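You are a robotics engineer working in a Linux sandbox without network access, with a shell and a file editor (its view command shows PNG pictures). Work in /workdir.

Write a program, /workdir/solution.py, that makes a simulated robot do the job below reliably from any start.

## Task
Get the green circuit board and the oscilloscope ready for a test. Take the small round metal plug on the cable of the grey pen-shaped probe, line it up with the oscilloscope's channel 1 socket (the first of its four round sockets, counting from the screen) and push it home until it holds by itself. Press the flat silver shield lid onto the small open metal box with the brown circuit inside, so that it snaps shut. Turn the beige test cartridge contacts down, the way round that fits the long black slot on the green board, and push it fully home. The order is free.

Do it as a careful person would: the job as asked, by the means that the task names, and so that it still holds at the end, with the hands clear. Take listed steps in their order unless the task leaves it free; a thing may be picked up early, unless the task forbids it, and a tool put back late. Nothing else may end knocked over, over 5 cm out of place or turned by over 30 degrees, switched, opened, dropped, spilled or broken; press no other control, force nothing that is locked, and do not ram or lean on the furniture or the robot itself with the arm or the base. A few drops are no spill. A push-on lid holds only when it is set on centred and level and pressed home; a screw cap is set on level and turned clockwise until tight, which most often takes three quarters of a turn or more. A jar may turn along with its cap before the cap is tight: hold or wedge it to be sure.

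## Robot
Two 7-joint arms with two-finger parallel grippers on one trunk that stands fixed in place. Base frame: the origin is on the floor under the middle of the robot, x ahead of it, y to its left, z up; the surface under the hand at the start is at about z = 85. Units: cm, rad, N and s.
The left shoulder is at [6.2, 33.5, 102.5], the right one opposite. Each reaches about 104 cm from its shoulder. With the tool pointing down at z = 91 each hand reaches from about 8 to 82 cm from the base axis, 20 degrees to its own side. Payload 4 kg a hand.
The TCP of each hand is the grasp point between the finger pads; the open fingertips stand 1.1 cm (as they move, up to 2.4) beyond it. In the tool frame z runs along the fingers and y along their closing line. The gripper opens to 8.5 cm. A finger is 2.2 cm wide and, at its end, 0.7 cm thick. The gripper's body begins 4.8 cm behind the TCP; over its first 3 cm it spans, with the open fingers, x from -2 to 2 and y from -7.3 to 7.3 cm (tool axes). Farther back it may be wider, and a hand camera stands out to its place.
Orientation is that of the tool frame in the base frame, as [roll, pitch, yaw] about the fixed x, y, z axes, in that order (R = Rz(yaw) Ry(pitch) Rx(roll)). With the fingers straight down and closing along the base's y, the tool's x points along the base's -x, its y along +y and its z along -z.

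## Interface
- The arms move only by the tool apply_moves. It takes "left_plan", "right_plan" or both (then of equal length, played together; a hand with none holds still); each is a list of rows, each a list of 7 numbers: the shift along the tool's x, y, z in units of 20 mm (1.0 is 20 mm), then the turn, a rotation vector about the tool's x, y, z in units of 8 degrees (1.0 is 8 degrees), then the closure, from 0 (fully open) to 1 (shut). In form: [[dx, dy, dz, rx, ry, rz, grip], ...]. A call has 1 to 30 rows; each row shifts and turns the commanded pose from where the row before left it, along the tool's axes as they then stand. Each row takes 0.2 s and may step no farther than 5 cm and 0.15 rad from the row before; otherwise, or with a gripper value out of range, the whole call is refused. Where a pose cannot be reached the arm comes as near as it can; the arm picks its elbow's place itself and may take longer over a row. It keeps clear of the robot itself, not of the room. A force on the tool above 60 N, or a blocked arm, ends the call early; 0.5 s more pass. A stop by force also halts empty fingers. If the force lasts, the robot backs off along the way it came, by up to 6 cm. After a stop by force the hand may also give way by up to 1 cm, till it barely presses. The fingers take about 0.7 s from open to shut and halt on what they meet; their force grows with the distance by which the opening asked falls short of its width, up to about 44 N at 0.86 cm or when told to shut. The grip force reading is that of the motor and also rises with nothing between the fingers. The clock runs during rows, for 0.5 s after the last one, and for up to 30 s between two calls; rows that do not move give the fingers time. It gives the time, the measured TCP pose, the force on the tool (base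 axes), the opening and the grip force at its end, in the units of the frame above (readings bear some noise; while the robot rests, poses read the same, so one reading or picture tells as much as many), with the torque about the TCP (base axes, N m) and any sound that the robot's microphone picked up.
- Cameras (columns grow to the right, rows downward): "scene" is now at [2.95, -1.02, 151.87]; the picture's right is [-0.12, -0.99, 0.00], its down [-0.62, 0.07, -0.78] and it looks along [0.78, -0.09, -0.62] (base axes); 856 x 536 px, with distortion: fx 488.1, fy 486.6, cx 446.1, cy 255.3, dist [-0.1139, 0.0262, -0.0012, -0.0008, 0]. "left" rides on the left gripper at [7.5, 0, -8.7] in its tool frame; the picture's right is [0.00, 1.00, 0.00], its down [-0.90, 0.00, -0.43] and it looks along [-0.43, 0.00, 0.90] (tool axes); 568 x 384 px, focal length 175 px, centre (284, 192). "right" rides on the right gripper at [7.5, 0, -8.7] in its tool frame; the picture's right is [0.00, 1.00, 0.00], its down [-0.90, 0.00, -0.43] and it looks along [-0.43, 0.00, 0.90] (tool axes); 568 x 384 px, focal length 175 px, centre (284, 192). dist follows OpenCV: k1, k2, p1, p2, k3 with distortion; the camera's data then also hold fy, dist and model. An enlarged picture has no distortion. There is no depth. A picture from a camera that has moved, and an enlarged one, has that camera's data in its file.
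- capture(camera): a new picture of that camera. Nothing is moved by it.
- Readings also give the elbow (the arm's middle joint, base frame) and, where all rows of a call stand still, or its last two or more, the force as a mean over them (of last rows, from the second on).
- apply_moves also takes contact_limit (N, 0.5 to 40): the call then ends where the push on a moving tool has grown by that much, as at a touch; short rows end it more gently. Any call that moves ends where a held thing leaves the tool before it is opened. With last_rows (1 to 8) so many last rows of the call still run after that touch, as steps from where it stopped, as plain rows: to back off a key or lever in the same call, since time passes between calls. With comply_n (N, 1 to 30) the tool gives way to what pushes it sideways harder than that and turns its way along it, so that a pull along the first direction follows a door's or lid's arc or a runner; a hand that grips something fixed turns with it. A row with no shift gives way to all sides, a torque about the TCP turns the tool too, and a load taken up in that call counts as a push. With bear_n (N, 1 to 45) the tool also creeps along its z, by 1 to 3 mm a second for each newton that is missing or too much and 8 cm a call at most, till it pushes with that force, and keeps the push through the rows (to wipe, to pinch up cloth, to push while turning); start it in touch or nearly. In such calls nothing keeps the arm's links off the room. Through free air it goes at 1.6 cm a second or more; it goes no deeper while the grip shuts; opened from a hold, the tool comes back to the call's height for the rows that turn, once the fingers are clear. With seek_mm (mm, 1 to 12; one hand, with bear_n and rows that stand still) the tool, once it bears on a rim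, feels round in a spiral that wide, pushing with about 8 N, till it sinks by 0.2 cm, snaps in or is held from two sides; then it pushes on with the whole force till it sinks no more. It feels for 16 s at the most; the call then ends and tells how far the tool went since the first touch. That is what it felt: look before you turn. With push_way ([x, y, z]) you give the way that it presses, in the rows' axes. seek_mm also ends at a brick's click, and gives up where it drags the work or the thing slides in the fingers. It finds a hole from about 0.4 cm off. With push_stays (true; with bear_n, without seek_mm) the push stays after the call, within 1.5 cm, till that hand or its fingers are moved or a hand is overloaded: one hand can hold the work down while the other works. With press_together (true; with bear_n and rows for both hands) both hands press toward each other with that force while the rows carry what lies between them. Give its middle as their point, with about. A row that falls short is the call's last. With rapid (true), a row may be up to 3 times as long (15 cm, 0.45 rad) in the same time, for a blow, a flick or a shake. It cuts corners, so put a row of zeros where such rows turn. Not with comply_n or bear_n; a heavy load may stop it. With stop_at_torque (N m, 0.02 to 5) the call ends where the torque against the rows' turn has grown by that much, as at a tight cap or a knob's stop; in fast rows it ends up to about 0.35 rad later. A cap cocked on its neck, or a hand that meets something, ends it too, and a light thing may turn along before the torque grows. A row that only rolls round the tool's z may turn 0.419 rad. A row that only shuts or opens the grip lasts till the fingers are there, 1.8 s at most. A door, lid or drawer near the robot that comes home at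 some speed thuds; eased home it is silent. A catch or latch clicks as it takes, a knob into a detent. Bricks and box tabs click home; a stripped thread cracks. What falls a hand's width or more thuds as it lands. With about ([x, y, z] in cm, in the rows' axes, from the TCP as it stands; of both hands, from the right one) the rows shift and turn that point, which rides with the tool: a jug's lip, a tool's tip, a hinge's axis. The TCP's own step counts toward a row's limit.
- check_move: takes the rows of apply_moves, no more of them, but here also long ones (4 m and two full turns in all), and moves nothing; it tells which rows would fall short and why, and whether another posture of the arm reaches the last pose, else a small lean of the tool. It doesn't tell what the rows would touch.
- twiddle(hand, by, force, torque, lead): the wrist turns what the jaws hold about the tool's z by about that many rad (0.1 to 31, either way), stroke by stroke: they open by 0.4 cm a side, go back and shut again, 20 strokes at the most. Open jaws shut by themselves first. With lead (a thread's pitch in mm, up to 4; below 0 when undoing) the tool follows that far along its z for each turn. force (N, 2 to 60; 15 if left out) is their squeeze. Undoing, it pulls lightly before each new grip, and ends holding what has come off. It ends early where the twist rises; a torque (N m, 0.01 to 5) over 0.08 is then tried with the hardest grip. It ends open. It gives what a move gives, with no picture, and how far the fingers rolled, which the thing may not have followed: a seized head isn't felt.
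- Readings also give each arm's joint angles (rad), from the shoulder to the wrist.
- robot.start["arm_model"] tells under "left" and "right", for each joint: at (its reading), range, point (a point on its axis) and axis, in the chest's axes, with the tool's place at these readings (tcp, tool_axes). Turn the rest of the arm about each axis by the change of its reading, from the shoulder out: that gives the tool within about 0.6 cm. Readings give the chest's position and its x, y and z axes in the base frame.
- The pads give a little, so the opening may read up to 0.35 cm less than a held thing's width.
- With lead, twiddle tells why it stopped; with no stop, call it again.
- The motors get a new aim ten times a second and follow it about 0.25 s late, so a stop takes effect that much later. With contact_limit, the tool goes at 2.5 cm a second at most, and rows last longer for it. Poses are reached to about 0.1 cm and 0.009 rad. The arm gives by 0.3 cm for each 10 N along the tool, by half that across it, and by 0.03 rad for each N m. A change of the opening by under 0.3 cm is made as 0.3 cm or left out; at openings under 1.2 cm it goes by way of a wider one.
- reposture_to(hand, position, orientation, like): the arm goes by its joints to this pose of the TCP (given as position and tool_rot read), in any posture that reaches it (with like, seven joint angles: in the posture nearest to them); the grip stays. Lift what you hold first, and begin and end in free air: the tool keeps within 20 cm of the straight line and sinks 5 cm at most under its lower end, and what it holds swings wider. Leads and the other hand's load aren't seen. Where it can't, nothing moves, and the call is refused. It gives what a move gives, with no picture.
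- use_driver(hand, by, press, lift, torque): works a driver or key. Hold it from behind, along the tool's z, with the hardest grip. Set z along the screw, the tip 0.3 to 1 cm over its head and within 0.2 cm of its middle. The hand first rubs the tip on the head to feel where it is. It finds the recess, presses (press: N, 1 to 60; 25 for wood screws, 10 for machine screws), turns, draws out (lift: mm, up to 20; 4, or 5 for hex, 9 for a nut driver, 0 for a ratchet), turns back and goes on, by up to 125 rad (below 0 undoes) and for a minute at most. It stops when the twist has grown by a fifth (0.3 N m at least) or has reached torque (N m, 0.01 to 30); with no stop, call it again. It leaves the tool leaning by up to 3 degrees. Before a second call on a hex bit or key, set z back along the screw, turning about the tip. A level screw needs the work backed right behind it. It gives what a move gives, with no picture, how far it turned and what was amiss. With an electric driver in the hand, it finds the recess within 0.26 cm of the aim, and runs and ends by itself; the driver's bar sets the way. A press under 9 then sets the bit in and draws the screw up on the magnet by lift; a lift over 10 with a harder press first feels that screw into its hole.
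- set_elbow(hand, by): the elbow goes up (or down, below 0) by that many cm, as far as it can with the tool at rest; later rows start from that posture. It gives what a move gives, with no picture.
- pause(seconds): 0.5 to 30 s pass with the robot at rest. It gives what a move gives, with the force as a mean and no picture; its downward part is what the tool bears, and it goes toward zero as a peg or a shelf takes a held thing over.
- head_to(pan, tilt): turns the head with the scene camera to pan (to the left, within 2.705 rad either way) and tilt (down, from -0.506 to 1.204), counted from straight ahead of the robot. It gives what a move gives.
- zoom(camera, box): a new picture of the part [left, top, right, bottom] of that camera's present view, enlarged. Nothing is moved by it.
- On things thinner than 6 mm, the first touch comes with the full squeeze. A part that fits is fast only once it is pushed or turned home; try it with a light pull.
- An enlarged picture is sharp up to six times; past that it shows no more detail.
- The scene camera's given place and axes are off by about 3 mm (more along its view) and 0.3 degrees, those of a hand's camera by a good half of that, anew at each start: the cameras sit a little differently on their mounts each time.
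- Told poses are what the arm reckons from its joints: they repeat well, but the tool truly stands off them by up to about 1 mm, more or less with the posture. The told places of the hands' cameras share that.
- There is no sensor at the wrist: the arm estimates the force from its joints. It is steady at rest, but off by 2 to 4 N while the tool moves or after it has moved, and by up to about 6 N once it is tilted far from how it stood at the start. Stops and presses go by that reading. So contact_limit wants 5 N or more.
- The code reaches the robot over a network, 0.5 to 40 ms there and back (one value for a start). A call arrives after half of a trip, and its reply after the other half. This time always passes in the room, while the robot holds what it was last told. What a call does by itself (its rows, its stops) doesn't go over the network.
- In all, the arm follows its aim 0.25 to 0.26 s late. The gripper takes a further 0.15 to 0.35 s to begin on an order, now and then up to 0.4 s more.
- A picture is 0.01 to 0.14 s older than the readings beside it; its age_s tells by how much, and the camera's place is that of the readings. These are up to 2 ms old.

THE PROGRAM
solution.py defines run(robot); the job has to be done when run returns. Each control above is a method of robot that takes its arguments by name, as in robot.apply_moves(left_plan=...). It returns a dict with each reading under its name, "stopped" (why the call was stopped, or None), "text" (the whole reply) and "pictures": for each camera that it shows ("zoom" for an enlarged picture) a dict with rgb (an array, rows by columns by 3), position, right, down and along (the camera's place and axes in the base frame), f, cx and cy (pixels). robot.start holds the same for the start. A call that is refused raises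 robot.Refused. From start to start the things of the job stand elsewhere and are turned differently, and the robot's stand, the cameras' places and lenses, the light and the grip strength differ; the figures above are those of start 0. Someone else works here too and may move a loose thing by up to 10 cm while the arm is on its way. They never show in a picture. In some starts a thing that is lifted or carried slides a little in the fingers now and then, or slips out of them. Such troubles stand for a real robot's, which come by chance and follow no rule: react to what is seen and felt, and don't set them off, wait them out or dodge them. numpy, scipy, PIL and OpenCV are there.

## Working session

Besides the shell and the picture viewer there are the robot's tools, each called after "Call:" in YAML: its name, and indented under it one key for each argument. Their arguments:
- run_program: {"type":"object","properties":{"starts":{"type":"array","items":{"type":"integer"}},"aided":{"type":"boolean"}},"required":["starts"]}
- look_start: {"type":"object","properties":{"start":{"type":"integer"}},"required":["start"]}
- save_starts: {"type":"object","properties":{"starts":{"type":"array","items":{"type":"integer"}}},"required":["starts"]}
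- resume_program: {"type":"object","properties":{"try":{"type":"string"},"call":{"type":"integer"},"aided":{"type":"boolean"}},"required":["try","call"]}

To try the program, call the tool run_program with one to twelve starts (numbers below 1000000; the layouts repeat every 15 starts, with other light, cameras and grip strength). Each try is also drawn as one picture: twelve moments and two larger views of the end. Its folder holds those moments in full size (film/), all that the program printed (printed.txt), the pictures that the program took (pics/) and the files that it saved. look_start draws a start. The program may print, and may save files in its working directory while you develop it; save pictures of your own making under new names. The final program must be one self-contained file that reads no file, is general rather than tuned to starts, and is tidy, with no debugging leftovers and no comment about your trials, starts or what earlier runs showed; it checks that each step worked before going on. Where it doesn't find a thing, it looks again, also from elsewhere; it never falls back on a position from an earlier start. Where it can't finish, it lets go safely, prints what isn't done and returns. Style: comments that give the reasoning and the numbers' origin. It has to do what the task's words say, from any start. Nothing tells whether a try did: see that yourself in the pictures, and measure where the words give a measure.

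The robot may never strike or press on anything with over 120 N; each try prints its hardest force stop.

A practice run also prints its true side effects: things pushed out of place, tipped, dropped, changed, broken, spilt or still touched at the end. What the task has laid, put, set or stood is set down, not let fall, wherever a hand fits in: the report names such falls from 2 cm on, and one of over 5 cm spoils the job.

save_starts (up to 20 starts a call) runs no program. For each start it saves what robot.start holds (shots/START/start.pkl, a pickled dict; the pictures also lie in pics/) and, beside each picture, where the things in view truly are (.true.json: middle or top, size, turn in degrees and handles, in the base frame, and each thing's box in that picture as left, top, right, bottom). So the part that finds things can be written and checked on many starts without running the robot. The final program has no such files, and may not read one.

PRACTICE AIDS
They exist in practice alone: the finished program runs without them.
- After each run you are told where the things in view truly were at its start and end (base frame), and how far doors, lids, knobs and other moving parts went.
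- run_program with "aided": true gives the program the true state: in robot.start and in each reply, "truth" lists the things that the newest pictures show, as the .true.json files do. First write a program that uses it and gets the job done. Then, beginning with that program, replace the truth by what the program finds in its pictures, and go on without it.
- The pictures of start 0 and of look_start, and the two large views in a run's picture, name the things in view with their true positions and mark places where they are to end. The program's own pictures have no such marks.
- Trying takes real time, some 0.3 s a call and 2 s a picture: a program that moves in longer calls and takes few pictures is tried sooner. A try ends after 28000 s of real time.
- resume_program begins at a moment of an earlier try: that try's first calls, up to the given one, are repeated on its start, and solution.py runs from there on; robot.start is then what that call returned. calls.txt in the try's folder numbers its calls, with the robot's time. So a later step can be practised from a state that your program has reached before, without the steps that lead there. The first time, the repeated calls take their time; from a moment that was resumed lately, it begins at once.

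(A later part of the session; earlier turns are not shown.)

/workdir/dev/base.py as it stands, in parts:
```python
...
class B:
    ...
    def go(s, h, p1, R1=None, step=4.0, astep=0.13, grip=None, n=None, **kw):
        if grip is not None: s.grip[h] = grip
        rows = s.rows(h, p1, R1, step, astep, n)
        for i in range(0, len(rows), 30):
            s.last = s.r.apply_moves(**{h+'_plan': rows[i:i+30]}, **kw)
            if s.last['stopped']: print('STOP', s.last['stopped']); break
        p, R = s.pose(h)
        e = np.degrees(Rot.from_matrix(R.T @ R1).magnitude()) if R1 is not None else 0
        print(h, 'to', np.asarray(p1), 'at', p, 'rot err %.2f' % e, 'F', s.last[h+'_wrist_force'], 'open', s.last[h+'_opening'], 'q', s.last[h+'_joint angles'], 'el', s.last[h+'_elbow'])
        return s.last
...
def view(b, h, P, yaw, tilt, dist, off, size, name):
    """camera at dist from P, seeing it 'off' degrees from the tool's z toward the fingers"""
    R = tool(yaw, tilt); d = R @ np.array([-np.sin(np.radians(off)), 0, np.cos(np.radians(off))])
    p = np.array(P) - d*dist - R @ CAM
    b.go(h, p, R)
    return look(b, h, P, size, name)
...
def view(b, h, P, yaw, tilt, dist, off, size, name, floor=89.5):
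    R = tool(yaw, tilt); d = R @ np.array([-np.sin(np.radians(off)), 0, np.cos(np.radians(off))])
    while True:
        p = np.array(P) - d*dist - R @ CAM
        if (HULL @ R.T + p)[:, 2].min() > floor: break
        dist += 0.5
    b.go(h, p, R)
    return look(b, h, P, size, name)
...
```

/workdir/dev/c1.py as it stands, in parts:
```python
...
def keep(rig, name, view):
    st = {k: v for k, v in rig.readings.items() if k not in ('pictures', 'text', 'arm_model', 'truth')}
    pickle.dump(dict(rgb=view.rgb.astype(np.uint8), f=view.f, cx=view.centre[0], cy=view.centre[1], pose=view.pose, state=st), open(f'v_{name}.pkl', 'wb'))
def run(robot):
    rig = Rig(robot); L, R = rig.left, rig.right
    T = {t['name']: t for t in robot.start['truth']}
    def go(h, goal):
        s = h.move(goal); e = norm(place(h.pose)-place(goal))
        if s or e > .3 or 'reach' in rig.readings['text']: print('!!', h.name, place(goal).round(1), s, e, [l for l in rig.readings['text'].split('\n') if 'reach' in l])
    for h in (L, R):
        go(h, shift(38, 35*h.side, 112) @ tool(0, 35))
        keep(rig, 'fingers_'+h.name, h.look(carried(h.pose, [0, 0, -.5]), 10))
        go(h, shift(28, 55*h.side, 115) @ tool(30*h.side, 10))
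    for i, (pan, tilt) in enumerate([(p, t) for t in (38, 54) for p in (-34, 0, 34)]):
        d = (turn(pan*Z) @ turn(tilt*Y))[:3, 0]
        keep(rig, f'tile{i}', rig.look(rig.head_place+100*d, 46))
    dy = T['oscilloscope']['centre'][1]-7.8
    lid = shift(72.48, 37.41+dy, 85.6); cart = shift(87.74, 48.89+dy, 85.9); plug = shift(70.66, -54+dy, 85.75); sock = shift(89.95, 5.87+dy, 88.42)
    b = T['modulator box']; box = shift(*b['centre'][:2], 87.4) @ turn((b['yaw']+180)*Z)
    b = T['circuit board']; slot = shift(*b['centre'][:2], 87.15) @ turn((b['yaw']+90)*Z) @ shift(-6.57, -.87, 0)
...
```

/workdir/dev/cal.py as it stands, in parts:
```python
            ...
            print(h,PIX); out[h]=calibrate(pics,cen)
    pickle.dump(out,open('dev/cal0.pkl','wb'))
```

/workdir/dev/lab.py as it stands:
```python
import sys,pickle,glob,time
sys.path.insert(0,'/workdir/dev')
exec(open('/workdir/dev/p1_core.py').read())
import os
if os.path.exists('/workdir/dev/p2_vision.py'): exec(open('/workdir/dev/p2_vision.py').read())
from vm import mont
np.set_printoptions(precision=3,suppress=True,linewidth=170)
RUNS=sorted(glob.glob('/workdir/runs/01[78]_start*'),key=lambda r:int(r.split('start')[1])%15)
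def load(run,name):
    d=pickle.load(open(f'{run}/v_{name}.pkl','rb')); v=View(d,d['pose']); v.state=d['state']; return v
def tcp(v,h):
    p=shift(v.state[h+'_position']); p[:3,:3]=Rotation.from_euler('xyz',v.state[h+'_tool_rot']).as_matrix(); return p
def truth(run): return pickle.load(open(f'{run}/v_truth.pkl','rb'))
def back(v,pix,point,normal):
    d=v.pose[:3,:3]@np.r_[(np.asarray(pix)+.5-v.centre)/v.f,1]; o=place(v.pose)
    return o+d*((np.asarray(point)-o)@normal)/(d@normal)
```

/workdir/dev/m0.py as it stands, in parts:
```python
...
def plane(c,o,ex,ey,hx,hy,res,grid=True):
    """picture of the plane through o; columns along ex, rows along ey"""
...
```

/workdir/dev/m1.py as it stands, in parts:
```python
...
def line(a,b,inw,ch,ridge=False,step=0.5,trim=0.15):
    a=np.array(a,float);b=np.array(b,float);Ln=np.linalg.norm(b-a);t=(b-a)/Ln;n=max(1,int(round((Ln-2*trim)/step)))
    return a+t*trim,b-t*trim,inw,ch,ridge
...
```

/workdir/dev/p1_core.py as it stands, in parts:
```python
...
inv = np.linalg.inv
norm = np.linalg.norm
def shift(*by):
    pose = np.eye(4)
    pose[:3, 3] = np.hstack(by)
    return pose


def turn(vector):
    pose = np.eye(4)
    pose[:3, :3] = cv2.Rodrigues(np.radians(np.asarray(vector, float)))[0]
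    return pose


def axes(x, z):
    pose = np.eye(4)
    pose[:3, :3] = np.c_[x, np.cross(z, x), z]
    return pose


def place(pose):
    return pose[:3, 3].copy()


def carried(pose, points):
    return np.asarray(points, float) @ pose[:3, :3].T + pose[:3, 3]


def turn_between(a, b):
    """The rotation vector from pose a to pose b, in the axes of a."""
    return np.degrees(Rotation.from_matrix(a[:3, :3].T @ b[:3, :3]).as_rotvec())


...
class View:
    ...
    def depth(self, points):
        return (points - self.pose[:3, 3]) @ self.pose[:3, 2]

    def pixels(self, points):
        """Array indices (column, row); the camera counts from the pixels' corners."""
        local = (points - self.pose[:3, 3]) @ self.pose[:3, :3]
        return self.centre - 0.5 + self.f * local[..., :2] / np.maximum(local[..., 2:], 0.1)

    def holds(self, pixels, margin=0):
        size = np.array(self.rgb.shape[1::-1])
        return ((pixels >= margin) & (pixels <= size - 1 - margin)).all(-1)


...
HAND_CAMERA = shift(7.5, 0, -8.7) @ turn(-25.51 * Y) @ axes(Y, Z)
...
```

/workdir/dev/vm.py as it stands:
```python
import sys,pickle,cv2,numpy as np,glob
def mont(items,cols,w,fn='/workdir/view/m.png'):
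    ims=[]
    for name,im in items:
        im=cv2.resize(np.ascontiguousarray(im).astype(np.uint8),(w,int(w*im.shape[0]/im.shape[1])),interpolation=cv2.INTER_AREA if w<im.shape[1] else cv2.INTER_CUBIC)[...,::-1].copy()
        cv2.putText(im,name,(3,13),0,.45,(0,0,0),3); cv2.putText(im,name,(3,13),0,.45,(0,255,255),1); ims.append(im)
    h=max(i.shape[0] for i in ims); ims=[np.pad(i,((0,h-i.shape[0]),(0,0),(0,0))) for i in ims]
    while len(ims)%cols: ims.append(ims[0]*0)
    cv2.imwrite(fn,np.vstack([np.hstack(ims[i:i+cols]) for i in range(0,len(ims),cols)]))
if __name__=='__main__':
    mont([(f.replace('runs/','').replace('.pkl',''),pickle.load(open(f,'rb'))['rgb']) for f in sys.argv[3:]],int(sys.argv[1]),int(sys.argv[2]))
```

View /workdir/view/a.png

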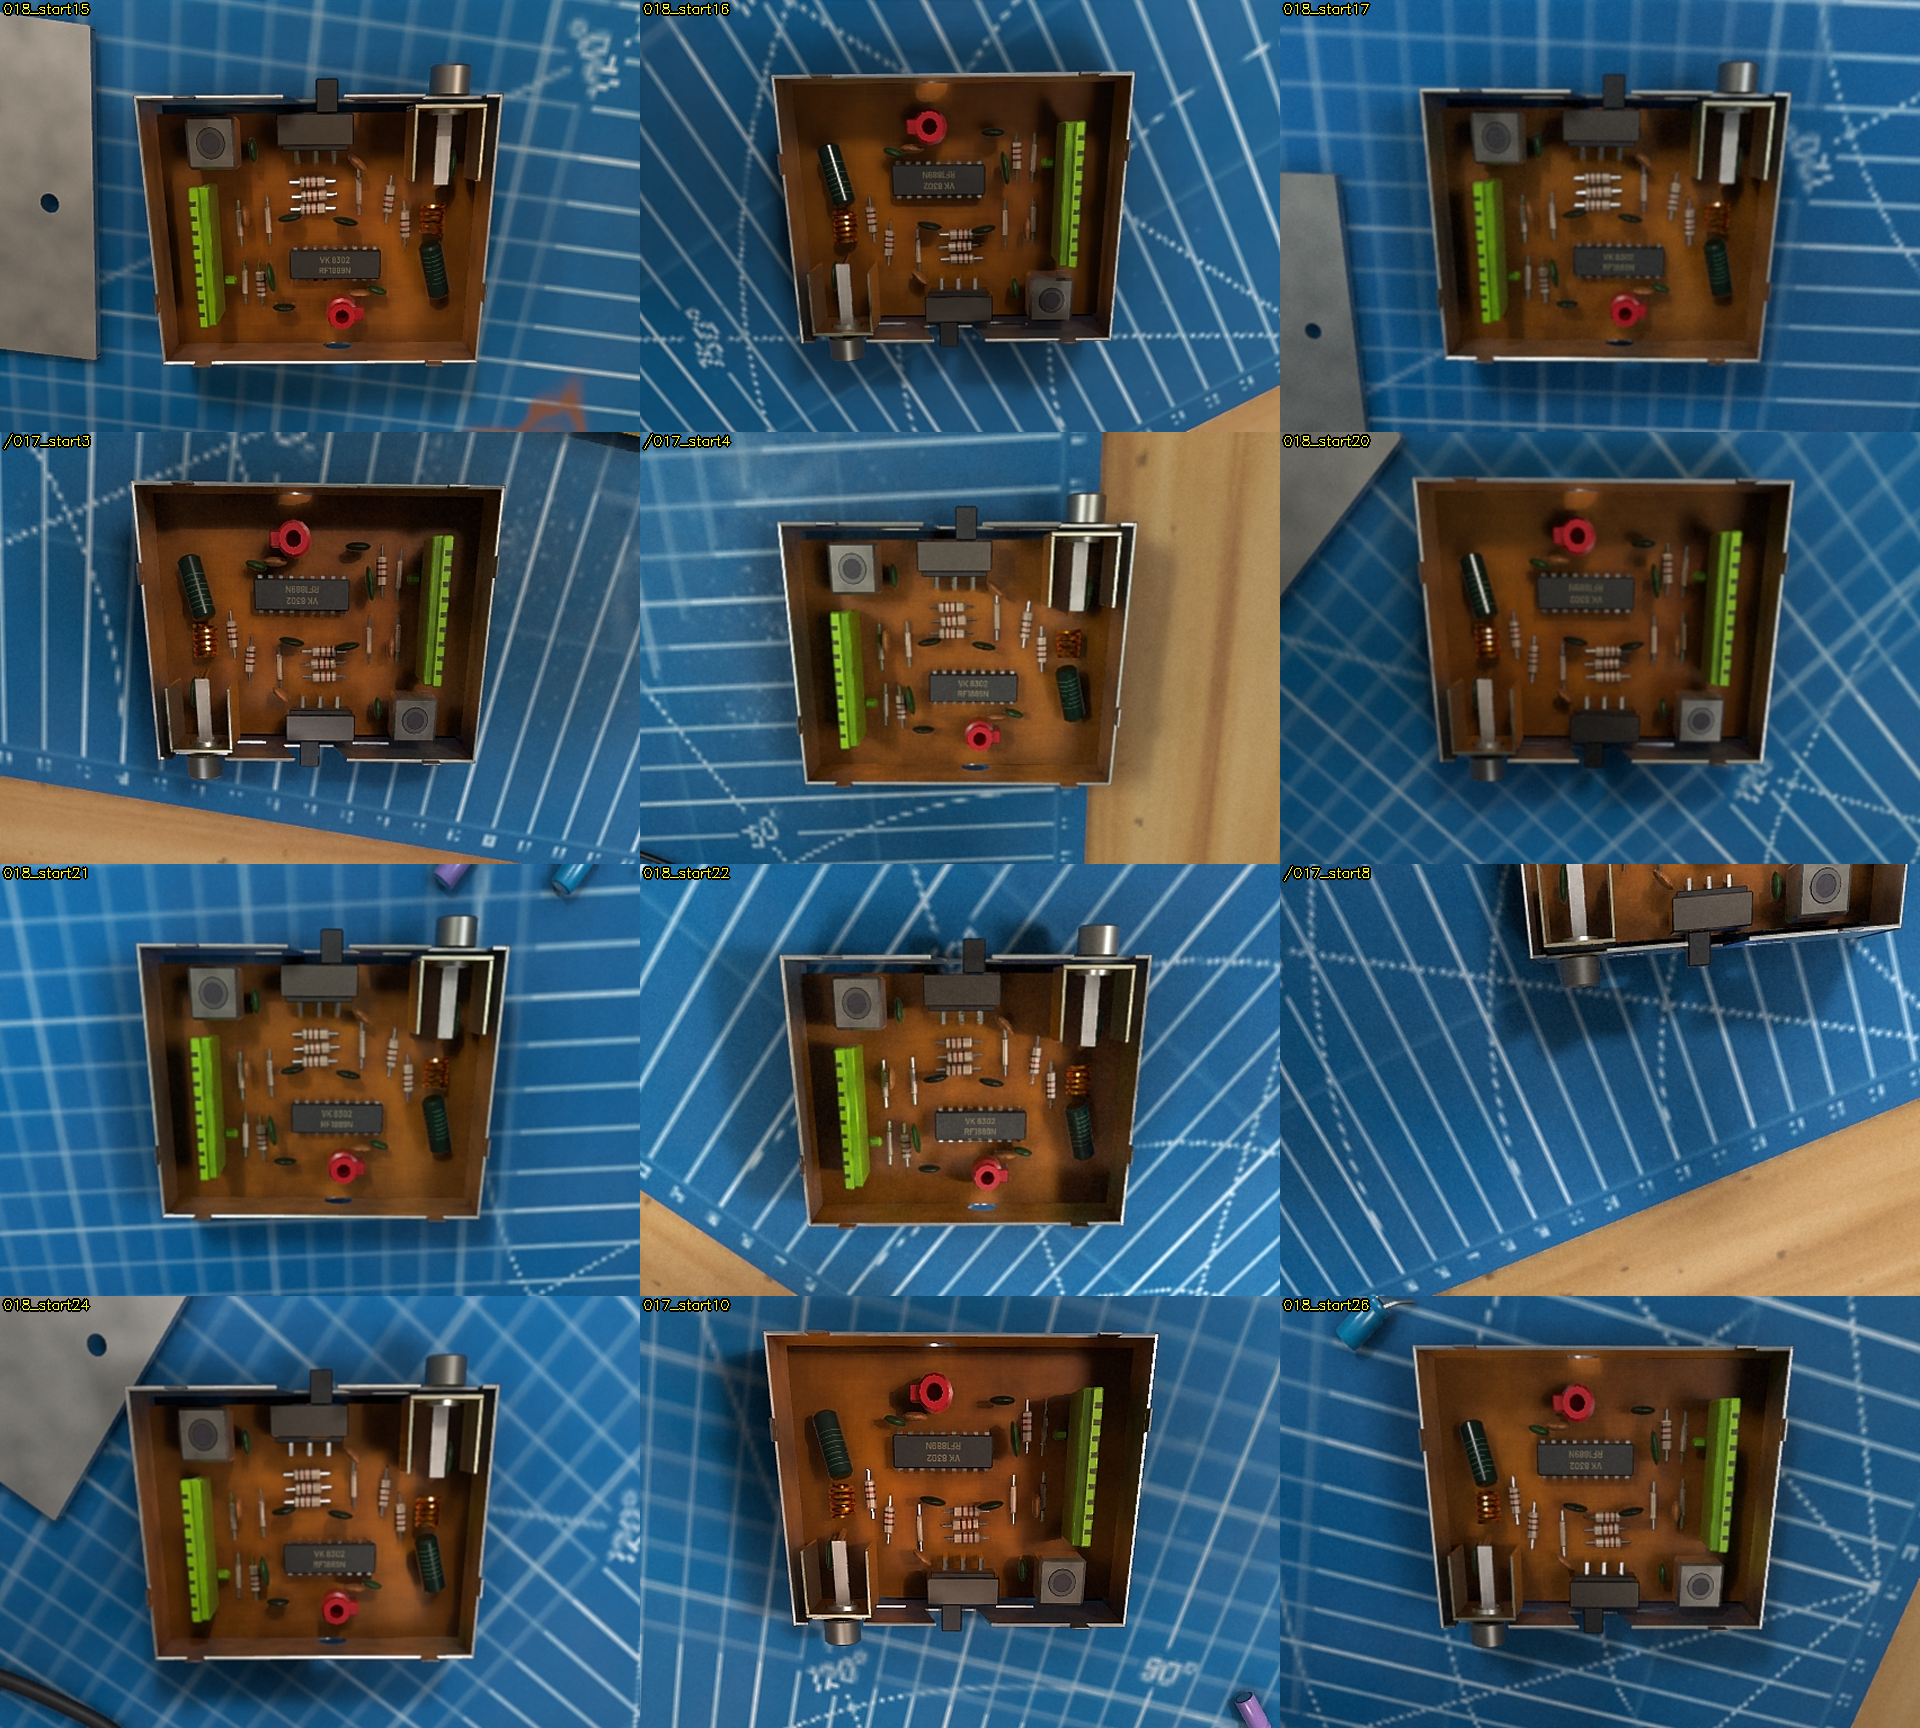

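View /workdir/view/m.png

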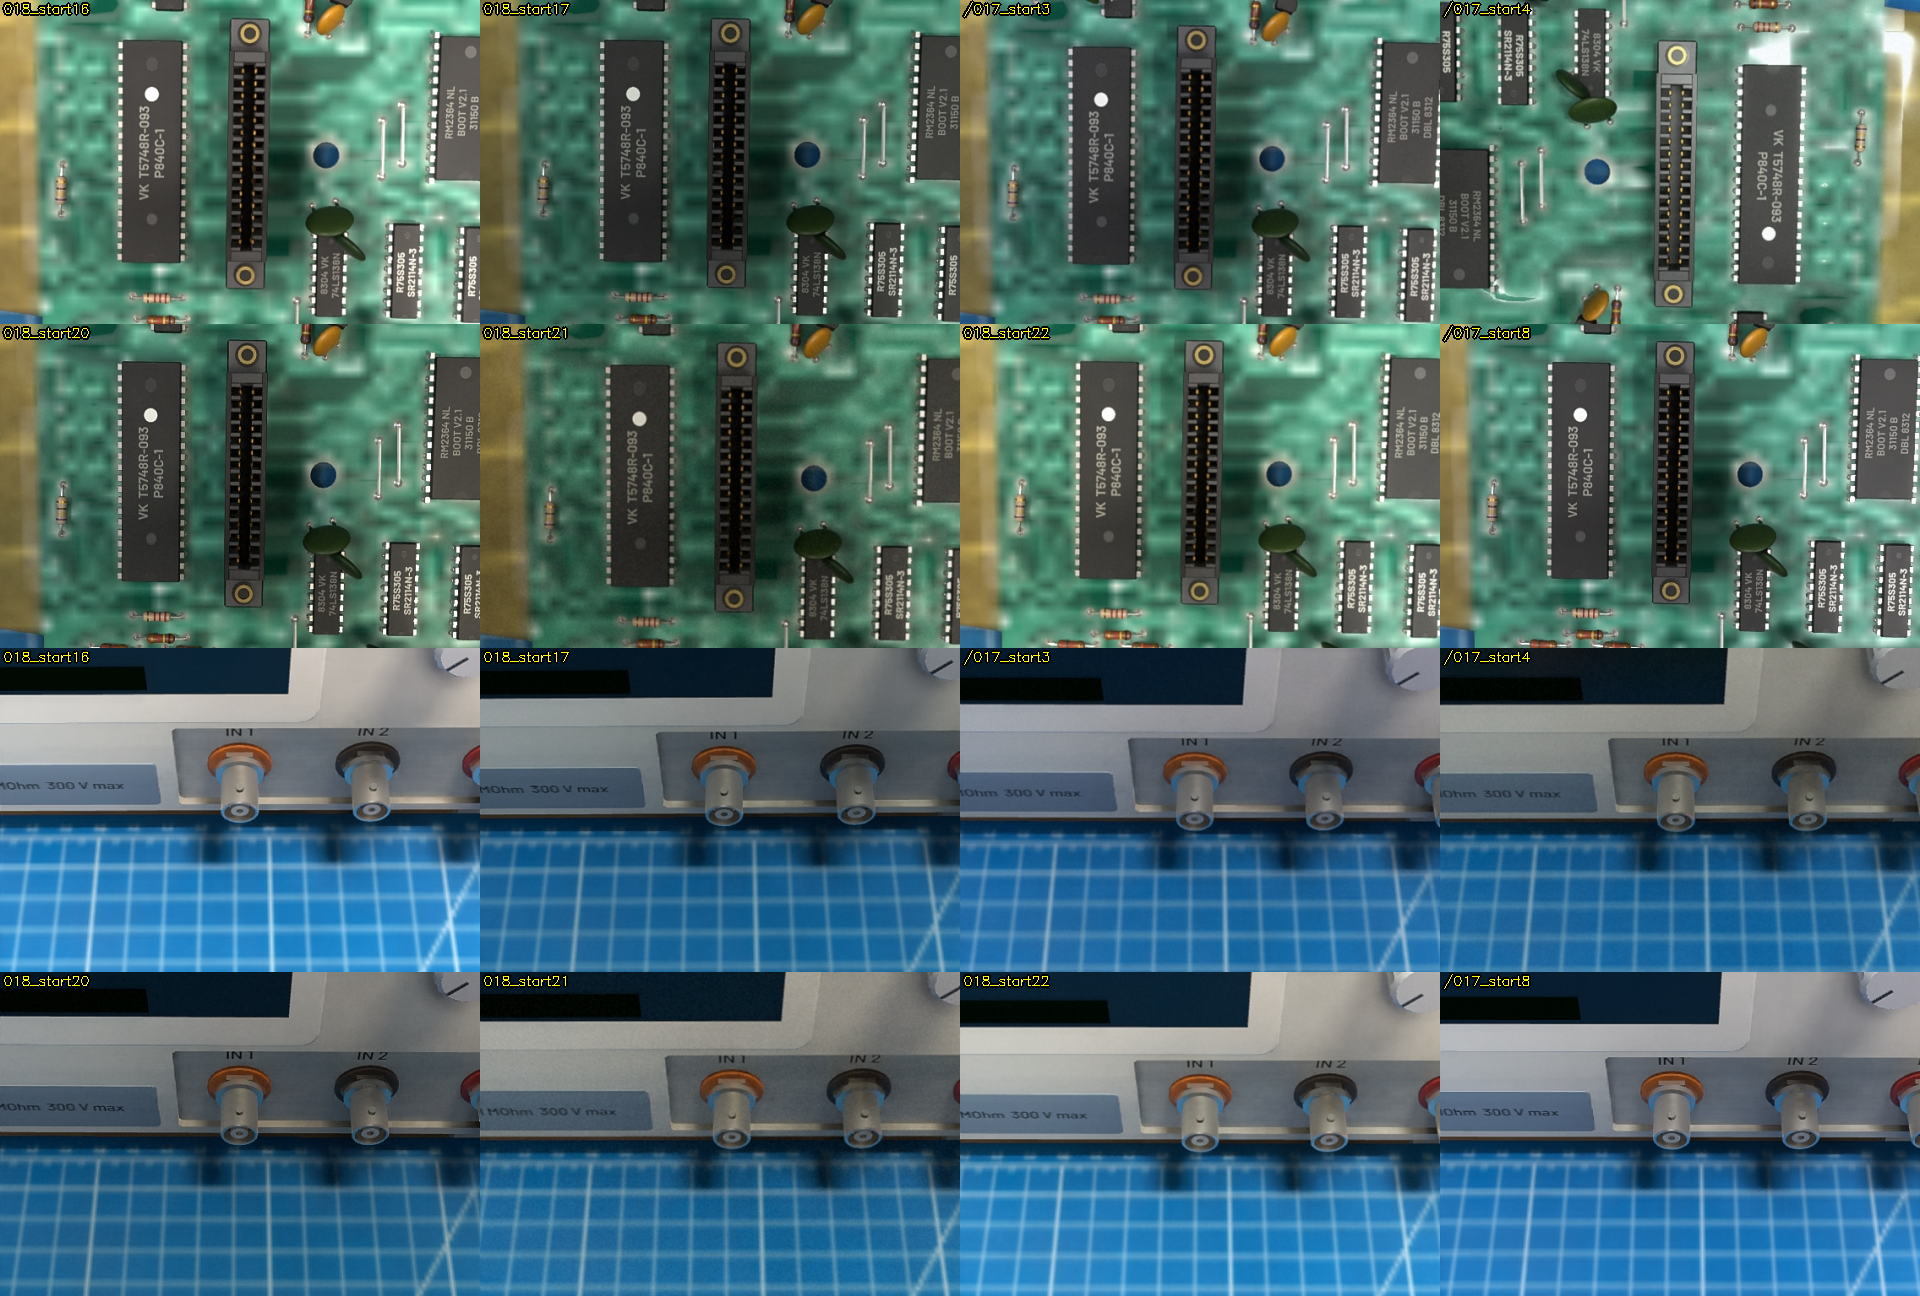

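```bash
cd /workdir; cat > dev/p2_vision.py <<'EOF'


# ---------------------------------------------------------------------------
# Measuring: a part's edges are fitted to a picture
# ---------------------------------------------------------------------------
# An edge is a list of short pieces. A piece holds its middle, half its run, the
# side on which its colour mix is higher, that mix of red, green and blue, and
# whether it is a thin bright line instead of a step. ANY takes whatever contrast.

LIGHT, RED, WARM, GREEN, ANY = (1 / 3, 1 / 3, 1 / 3), (1, 0, 0), (1, 0, -1), (-1, 1, 0), (0, 0, 0)


def edge(start, end, higher, mix, thin=False, piece=0.4):
    start, end = np.array(start, float), np.array(end, float)
    count = max(1, round(norm(end - start) / piece))
    half = (end - start) / count / 2
    return [[*(start + (2 * i + 1) * half), *half, *higher, *mix, thin] for i in range(count)]


def rectangle(centre, size, sign, mix, thin=False, corner=0.2):
    """A level rectangle without its corners; sign 1 where the inside is higher."""
    pieces = []
    for out, along in ((X, Y), (-X, Y), (Y, X), (-Y, X)):
        middle = np.array(centre) + out * np.r_[size, 0] / 2
        run = along * (np.r_[size, 0] / 2 - corner)
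        pieces += edge(middle - run, middle + run, -sign * out, mix, thin)
    return pieces


def circle(centre, radius, sign, mix, thin=False, plane=(X, Y), angles=range(0, 360, 45)):
    pieces = []
    for angle in np.radians(angles):
        out = np.cos(angle) * plane[0] + np.sin(angle) * plane[1]
        along = np.cos(angle) * plane[1] - np.sin(angle) * plane[0]
        pieces.append([*(centre + radius * out), *(0.15 * radius * along), *(-sign * out), *mix, thin])
    return pieces


def trace(view, pose, pieces, reach):
    """Look across each piece, up to `reach` cm, for its edge.

    Gives the pieces' normals in the picture, the places found and their contrast.
    """
    middles = carried(pose, pieces[:, :3])
    at = view.pixels(middles)
    run = view.pixels(carried(pose, pieces[:, :3] + pieces[:, 3:6])) - at
    higher = view.pixels(carried(pose, pieces[:, :3] + 0.01 * pieces[:, 6:9])) - at
    normal = run[:, ::-1] * [1, -1] / norm(run, axis=1, keepdims=True)
    normal *= np.sign((normal * higher).sum(1, keepdims=True))
    reach = max(reach * view.f / view.depth(middles).mean(), 2.0)
    across = np.arange(-int(2 * reach) - 10, int(2 * reach) + 11) / 2
    grid = (at[:, None, None] + across[:, None, None] * normal[:, None, None]
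            + np.linspace(-1, 1, 9)[:, None] * run[:, None, None])
    colours = np.stack([map_coordinates(view.rgb[..., c], grid.T[::-1], order=1, mode="nearest").T.mean(2)
                        for c in range(3)], -1)
    slope = 2 * gaussian_filter1d(colours, 2.0, axis=1, order=1)
    crest = -5 * gaussian_filter1d(colours, 2.5, axis=1, order=2)
    mix = pieces[:, None, 9:12]
    answer = (np.where(pieces[:, 12, None, None] > 0, crest, slope) * mix).sum(2)
    answer = np.where(mix.any(2), answer, norm(slope, axis=2) / 1.7)
    peaks = (answer >= np.roll(answer, 1, 1)) & (answer > np.roll(answer, -1, 1)) & (abs(across) <= reach)
    best = np.where(peaks, answer * (1 - 0.6 * (across / reach) ** 2), -1).argmax(1).clip(1, len(across) - 2)
    rows = np.arange(len(pieces))
    before, top, after = (answer[rows, best + i] for i in (-1, 0, 1))
    offset = across[best] + 0.25 * (before - after) / np.minimum(before - 2 * top + after, -1e-6)
    found = peaks[rows, best] & (top > 1.5) & view.holds(at, 5)   # 1.5 grey levels a pixel tops the grain
    return normal[found], (at + offset[:, None] * normal)[found], found


def fit(view, outline, guess, slack, reach=0.3):
    """The pose that lays a part's edges on the picture's, and the share that match.

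    `outline` gives the edges that show from a place in the part's own frame.
    `slack` tells how far the guess may be off along and about each of its axes.
    """
    def moved(change):
        return guess @ shift(change[:3]) @ turn(change[3:])

    def misses(change):
        points = carried(moved(change), pieces[found, :3])
        return ((view.pixels(points) - seen) * normal).sum(1) * view.depth(points) / view.f

    def costs(change):
        # Wrong edges count ever less the farther off they are.
        errors = misses(change) / max(reach / 4, 0.012)
        return np.r_[errors / np.sqrt(1 + errors ** 2), 0.3 * change / slack]

    change = np.zeros(6)
    for reach in np.geomspace(reach, 0.04, 5):
        pieces = np.array(outline(carried(inv(moved(change)), place(view.pose))), float)
        normal, seen, found = trace(view, moved(change), pieces, reach)
        change = least_squares(costs, change, x_scale=[1, 1, 1, 20, 20, 20], method="lm").x
    return moved(change), np.sum(abs(misses(change)) < 0.03) / len(pieces)
EOF
cat >> dev/lab.py <<'EOF'
def draw(view,outline,pose,k=1,reach=.04):
    P=np.array(outline(carried(inv(pose),place(view.pose))),float); n,q,ok=trace(view,pose,P,reach)
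    im=cv2.resize(view.rgb.astype(np.uint8),None,fx=k,fy=k,interpolation=cv2.INTER_CUBIC)
    for a,b,o in zip(view.pixels(carried(pose,P[:,:3]-.6*P[:,3:6])),view.pixels(carried(pose,P[:,:3]+.6*P[:,3:6])),ok):
        cv2.line(im,tuple((((a+.5)*k-.5)*16).astype(int).tolist()),tuple((((b+.5)*k-.5)*16).astype(int).tolist()),(0,255,0) if o else (255,0,0),1,cv2.LINE_AA,4)
    return im
def six(p): return np.r_[place(p),turn_between(np.eye(4),p)]
def refine(items,model,dims,free,rounds=3,reach=.12):
    """items: list of [views,guess,slack]; joint fit of the poses and of the model's dims"""
    dims=dict(dims); ch=np.zeros((len(items),6)); mv=lambda i,c: items[i][1]@shift(c[:3])@turn(c[3:])
    for r in np.geomspace(reach,.04,rounds):
        for it in range(3):
            A=np.eye(len(free))*1e-2; B=np.zeros(len(free)); keep=[]; allr=[]
            for i,(views,g,sl) in enumerate(items):
                M=[]
                for v in views:
                    eye=carried(inv(mv(i,ch[i])),place(v.pose)); P=np.array(model(eye,**dims),float); M.append((v,eye,len(P))+trace(v,mv(i,ch[i]),P,r))
                def res(c,d,cache={}):
                    out=[]
                    for v,eye,n,nr,q,ok in M:
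                        P=np.array(model(eye,**d),float)
                        if len(P)!=n: return None
                        pts=carried(mv(i,c),P[ok,:3]); out.append(((v.pixels(pts)-q)*nr).sum(1)*v.depth(pts)/v.f)
                    return np.concatenate(out)
                r0=res(ch[i],dims); s=max(r/4,.012); w=1/(1+(r0/s)**2)**2/s**2; allr.append(r0)
                Jp=np.array([(res(ch[i]+e*1e-4,dims)-r0)/1e-4 for e in np.eye(6)]).T
                Jd=np.array([(res(ch[i],{**dims,k:dims[k]+1e-5})-r0)/1e-5 for k in free]).T.reshape(len(r0),len(free))
                pr=(.3/np.array(sl,float))**2; H=Jp.T@(Jp*w[:,None])+np.diag(pr); b=Jp.T@(w*r0)+pr*ch[i]; C=Jp.T@(Jd*w[:,None])
                A+=Jd.T@(Jd*w[:,None])-C.T@np.linalg.solve(H,C); B+=Jd.T@(w*r0)-C.T@np.linalg.solve(H,b); keep.append((H,b,C))
            dd=-np.linalg.solve(A,B) if free else np.zeros(0)
            for k,x in zip(free,dd): dims[k]+=x
            for i,(H,b,C) in enumerate(keep): ch[i]-=np.linalg.solve(H,b+C@dd)
    allr=np.concatenate(allr); print({k:round(float(x),3) for k,x in dims.items()},'med',np.median(abs(allr)).round(4),'n',len(allr))
    return dims,[mv(i,c) for i,c in enumerate(ch)]
EOF
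cat > dev/f1.py <<'EOF'
exec(open('/workdir/dev/lab.py').read())
def fingers(eye,w=4.265,h=1.1,tip=1.15,back=-2.6,rx=.97,rz=.98):
    P=[]
    for s in (1,-1):
        P+=edge((-h,s*w,-2.4),(-h,s*w,.4),-X,RED)+edge((-.6,s*w,tip),(.6,s*w,tip),Z,RED,piece=.2)
        P+=edge((rx,s*(w+.1),rz),(rx,s*(w+.6),rz),Z,WARM,piece=.12)+edge((-h,s*(w+.03),back),(-h,s*(w+.35),back),-Z,RED,piece=.1)
    return P
items=[]
for r in RUNS:
    for h in ('left','right'):
        v=load(r,'fingers_'+h); v.pose=HAND_CAMERA; p,q=fit(v,fingers,np.eye(4),[.3,.3,.3,.01,.01,.01],.6); print(r[-10:],h,place(p),round(q,2),v.state[h+'_opening']); items.append([[v],p,[1,1,1,.01,.01,.01]])
d,ps=refine(items,fingers,dict(w=4.265,h=1.1,tip=1.15,back=-2.6,rx=.97,rz=.98),['back','rz','h'])
S=np.array([place(p) for p in ps]); print(S.mean(0),S.std(0))
mont([('',draw(it[0][0],lambda e:fingers(e,**d),p,2)) for it,p in list(zip(items,ps))[:4]],2,960)
print(pickle.load(open('dev/cal0.pkl','rb')))
EOF
python3 dev/f1.py; grep -n "def corr" -A6 dev/cal.py
```

```text
18_start15 left [-0.132  0.006  0.166] 0.92 8.51
18_start15 right [ 0.009 -0.06   0.042] 0.72 8.51
18_start16 left [-0.196 -0.006  0.245] 1.0 8.53
18_start16 right [ 0.159  0.041 -0.237] 0.95 8.53
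18_start17 left [-0.05   0.089 -0.06 ] 0.98 8.51
18_start17 right [ 0.183  0.078 -0.223] 1.0 8.51
017_start3 left [-0.032 -0.032  0.188] 1.0 8.51
017_start3 right [-0.099 -0.116  0.073] 1.0 8.51
017_start4 left [-0.156 -0.049  0.467] 1.0 8.52
017_start4 right [-0.123 -0.141 -0.193] 1.0 8.52
18_start20 left [ 0.095  0.106 -0.085] 0.98 8.52
18_start20 right [0.148 0.015 0.032] 1.0 8.52
18_start21 left [ 0.084  0.007 -0.07 ] 1.0 8.51
18_start21 right [ 0.107  0.271 -0.104] 1.0 8.51
18_start22 left [-0.024  0.119 -0.128] 1.0 8.51
18_start22 right [-0.076  0.018  0.203] 1.0 8.51
017_start8 left [-0.123 -0.119  0.171] 1.0 8.51
017_start8 right [-0.026 -0.193  0.262] 1.0 8.51
18_start24 left [-0.08  -0.191 -0.182] 1.0 8.52
18_start24 right [-0.072 -0.012  0.224] 1.0 8.52
17_start10 left [ 0.113 -0.036 -0.533] 1.0 8.53
17_start10 right [-0.07   0.084 -0.027] 0.78 8.53
18_start26 left [-0.058  0.05  -0.066] 1.0 8.52
18_start26 right [ 0.156  0.007 -0.238] 0.78 8.52
18_start27 left [-0.16   0.005  0.144] 0.92 8.51
18_start27 right [ 0.053 -0.011 -0.169] 0.68 8.51
18_start28 left [-0.031 -0.014 -0.351] 1.0 8.51
18_start28 right [-0.039  0.081  0.165] 1.0 8.51
18_start29 left [0.185 0.013 0.126] 1.0 8.53
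18_start29 right [ 0.076 -0.23   0.145] 1.0 8.53
{'w': 4.265, 'h': 1.143, 'tip': 1.15, 'back': -2.582, 'rx': 0.97, 'rz': 0.927} med 0.0022 n 1183
[ 0.034 -0.008 -0.009] [0.111 0.102 0.213]
{'left': array([ 0.04 ,  0.085,  0.05 , -0.001, -0.001,  0.   ,  0.023]), 'right': array([-0.214,  0.142, -0.214, -0.001,  0.002,  0.   ,  0.013])}
4:def corr(c,x):
5-    Rc=np.array([c['right'],c['down'],c['along']]).T
6-    R2=Rc@Rot.from_rotvec(x[3:6]).as_matrix(); d=dict(c)
7-    d['position']=c['position']+Rc@x[:3]; d['right'],d['down'],d['along']=R2.T
8-    return d
9-def ortho(c,centre,half,res,z):
10-    n=int(2*half/res); g=(np.arange(n)-(n-1)/2)*res
```

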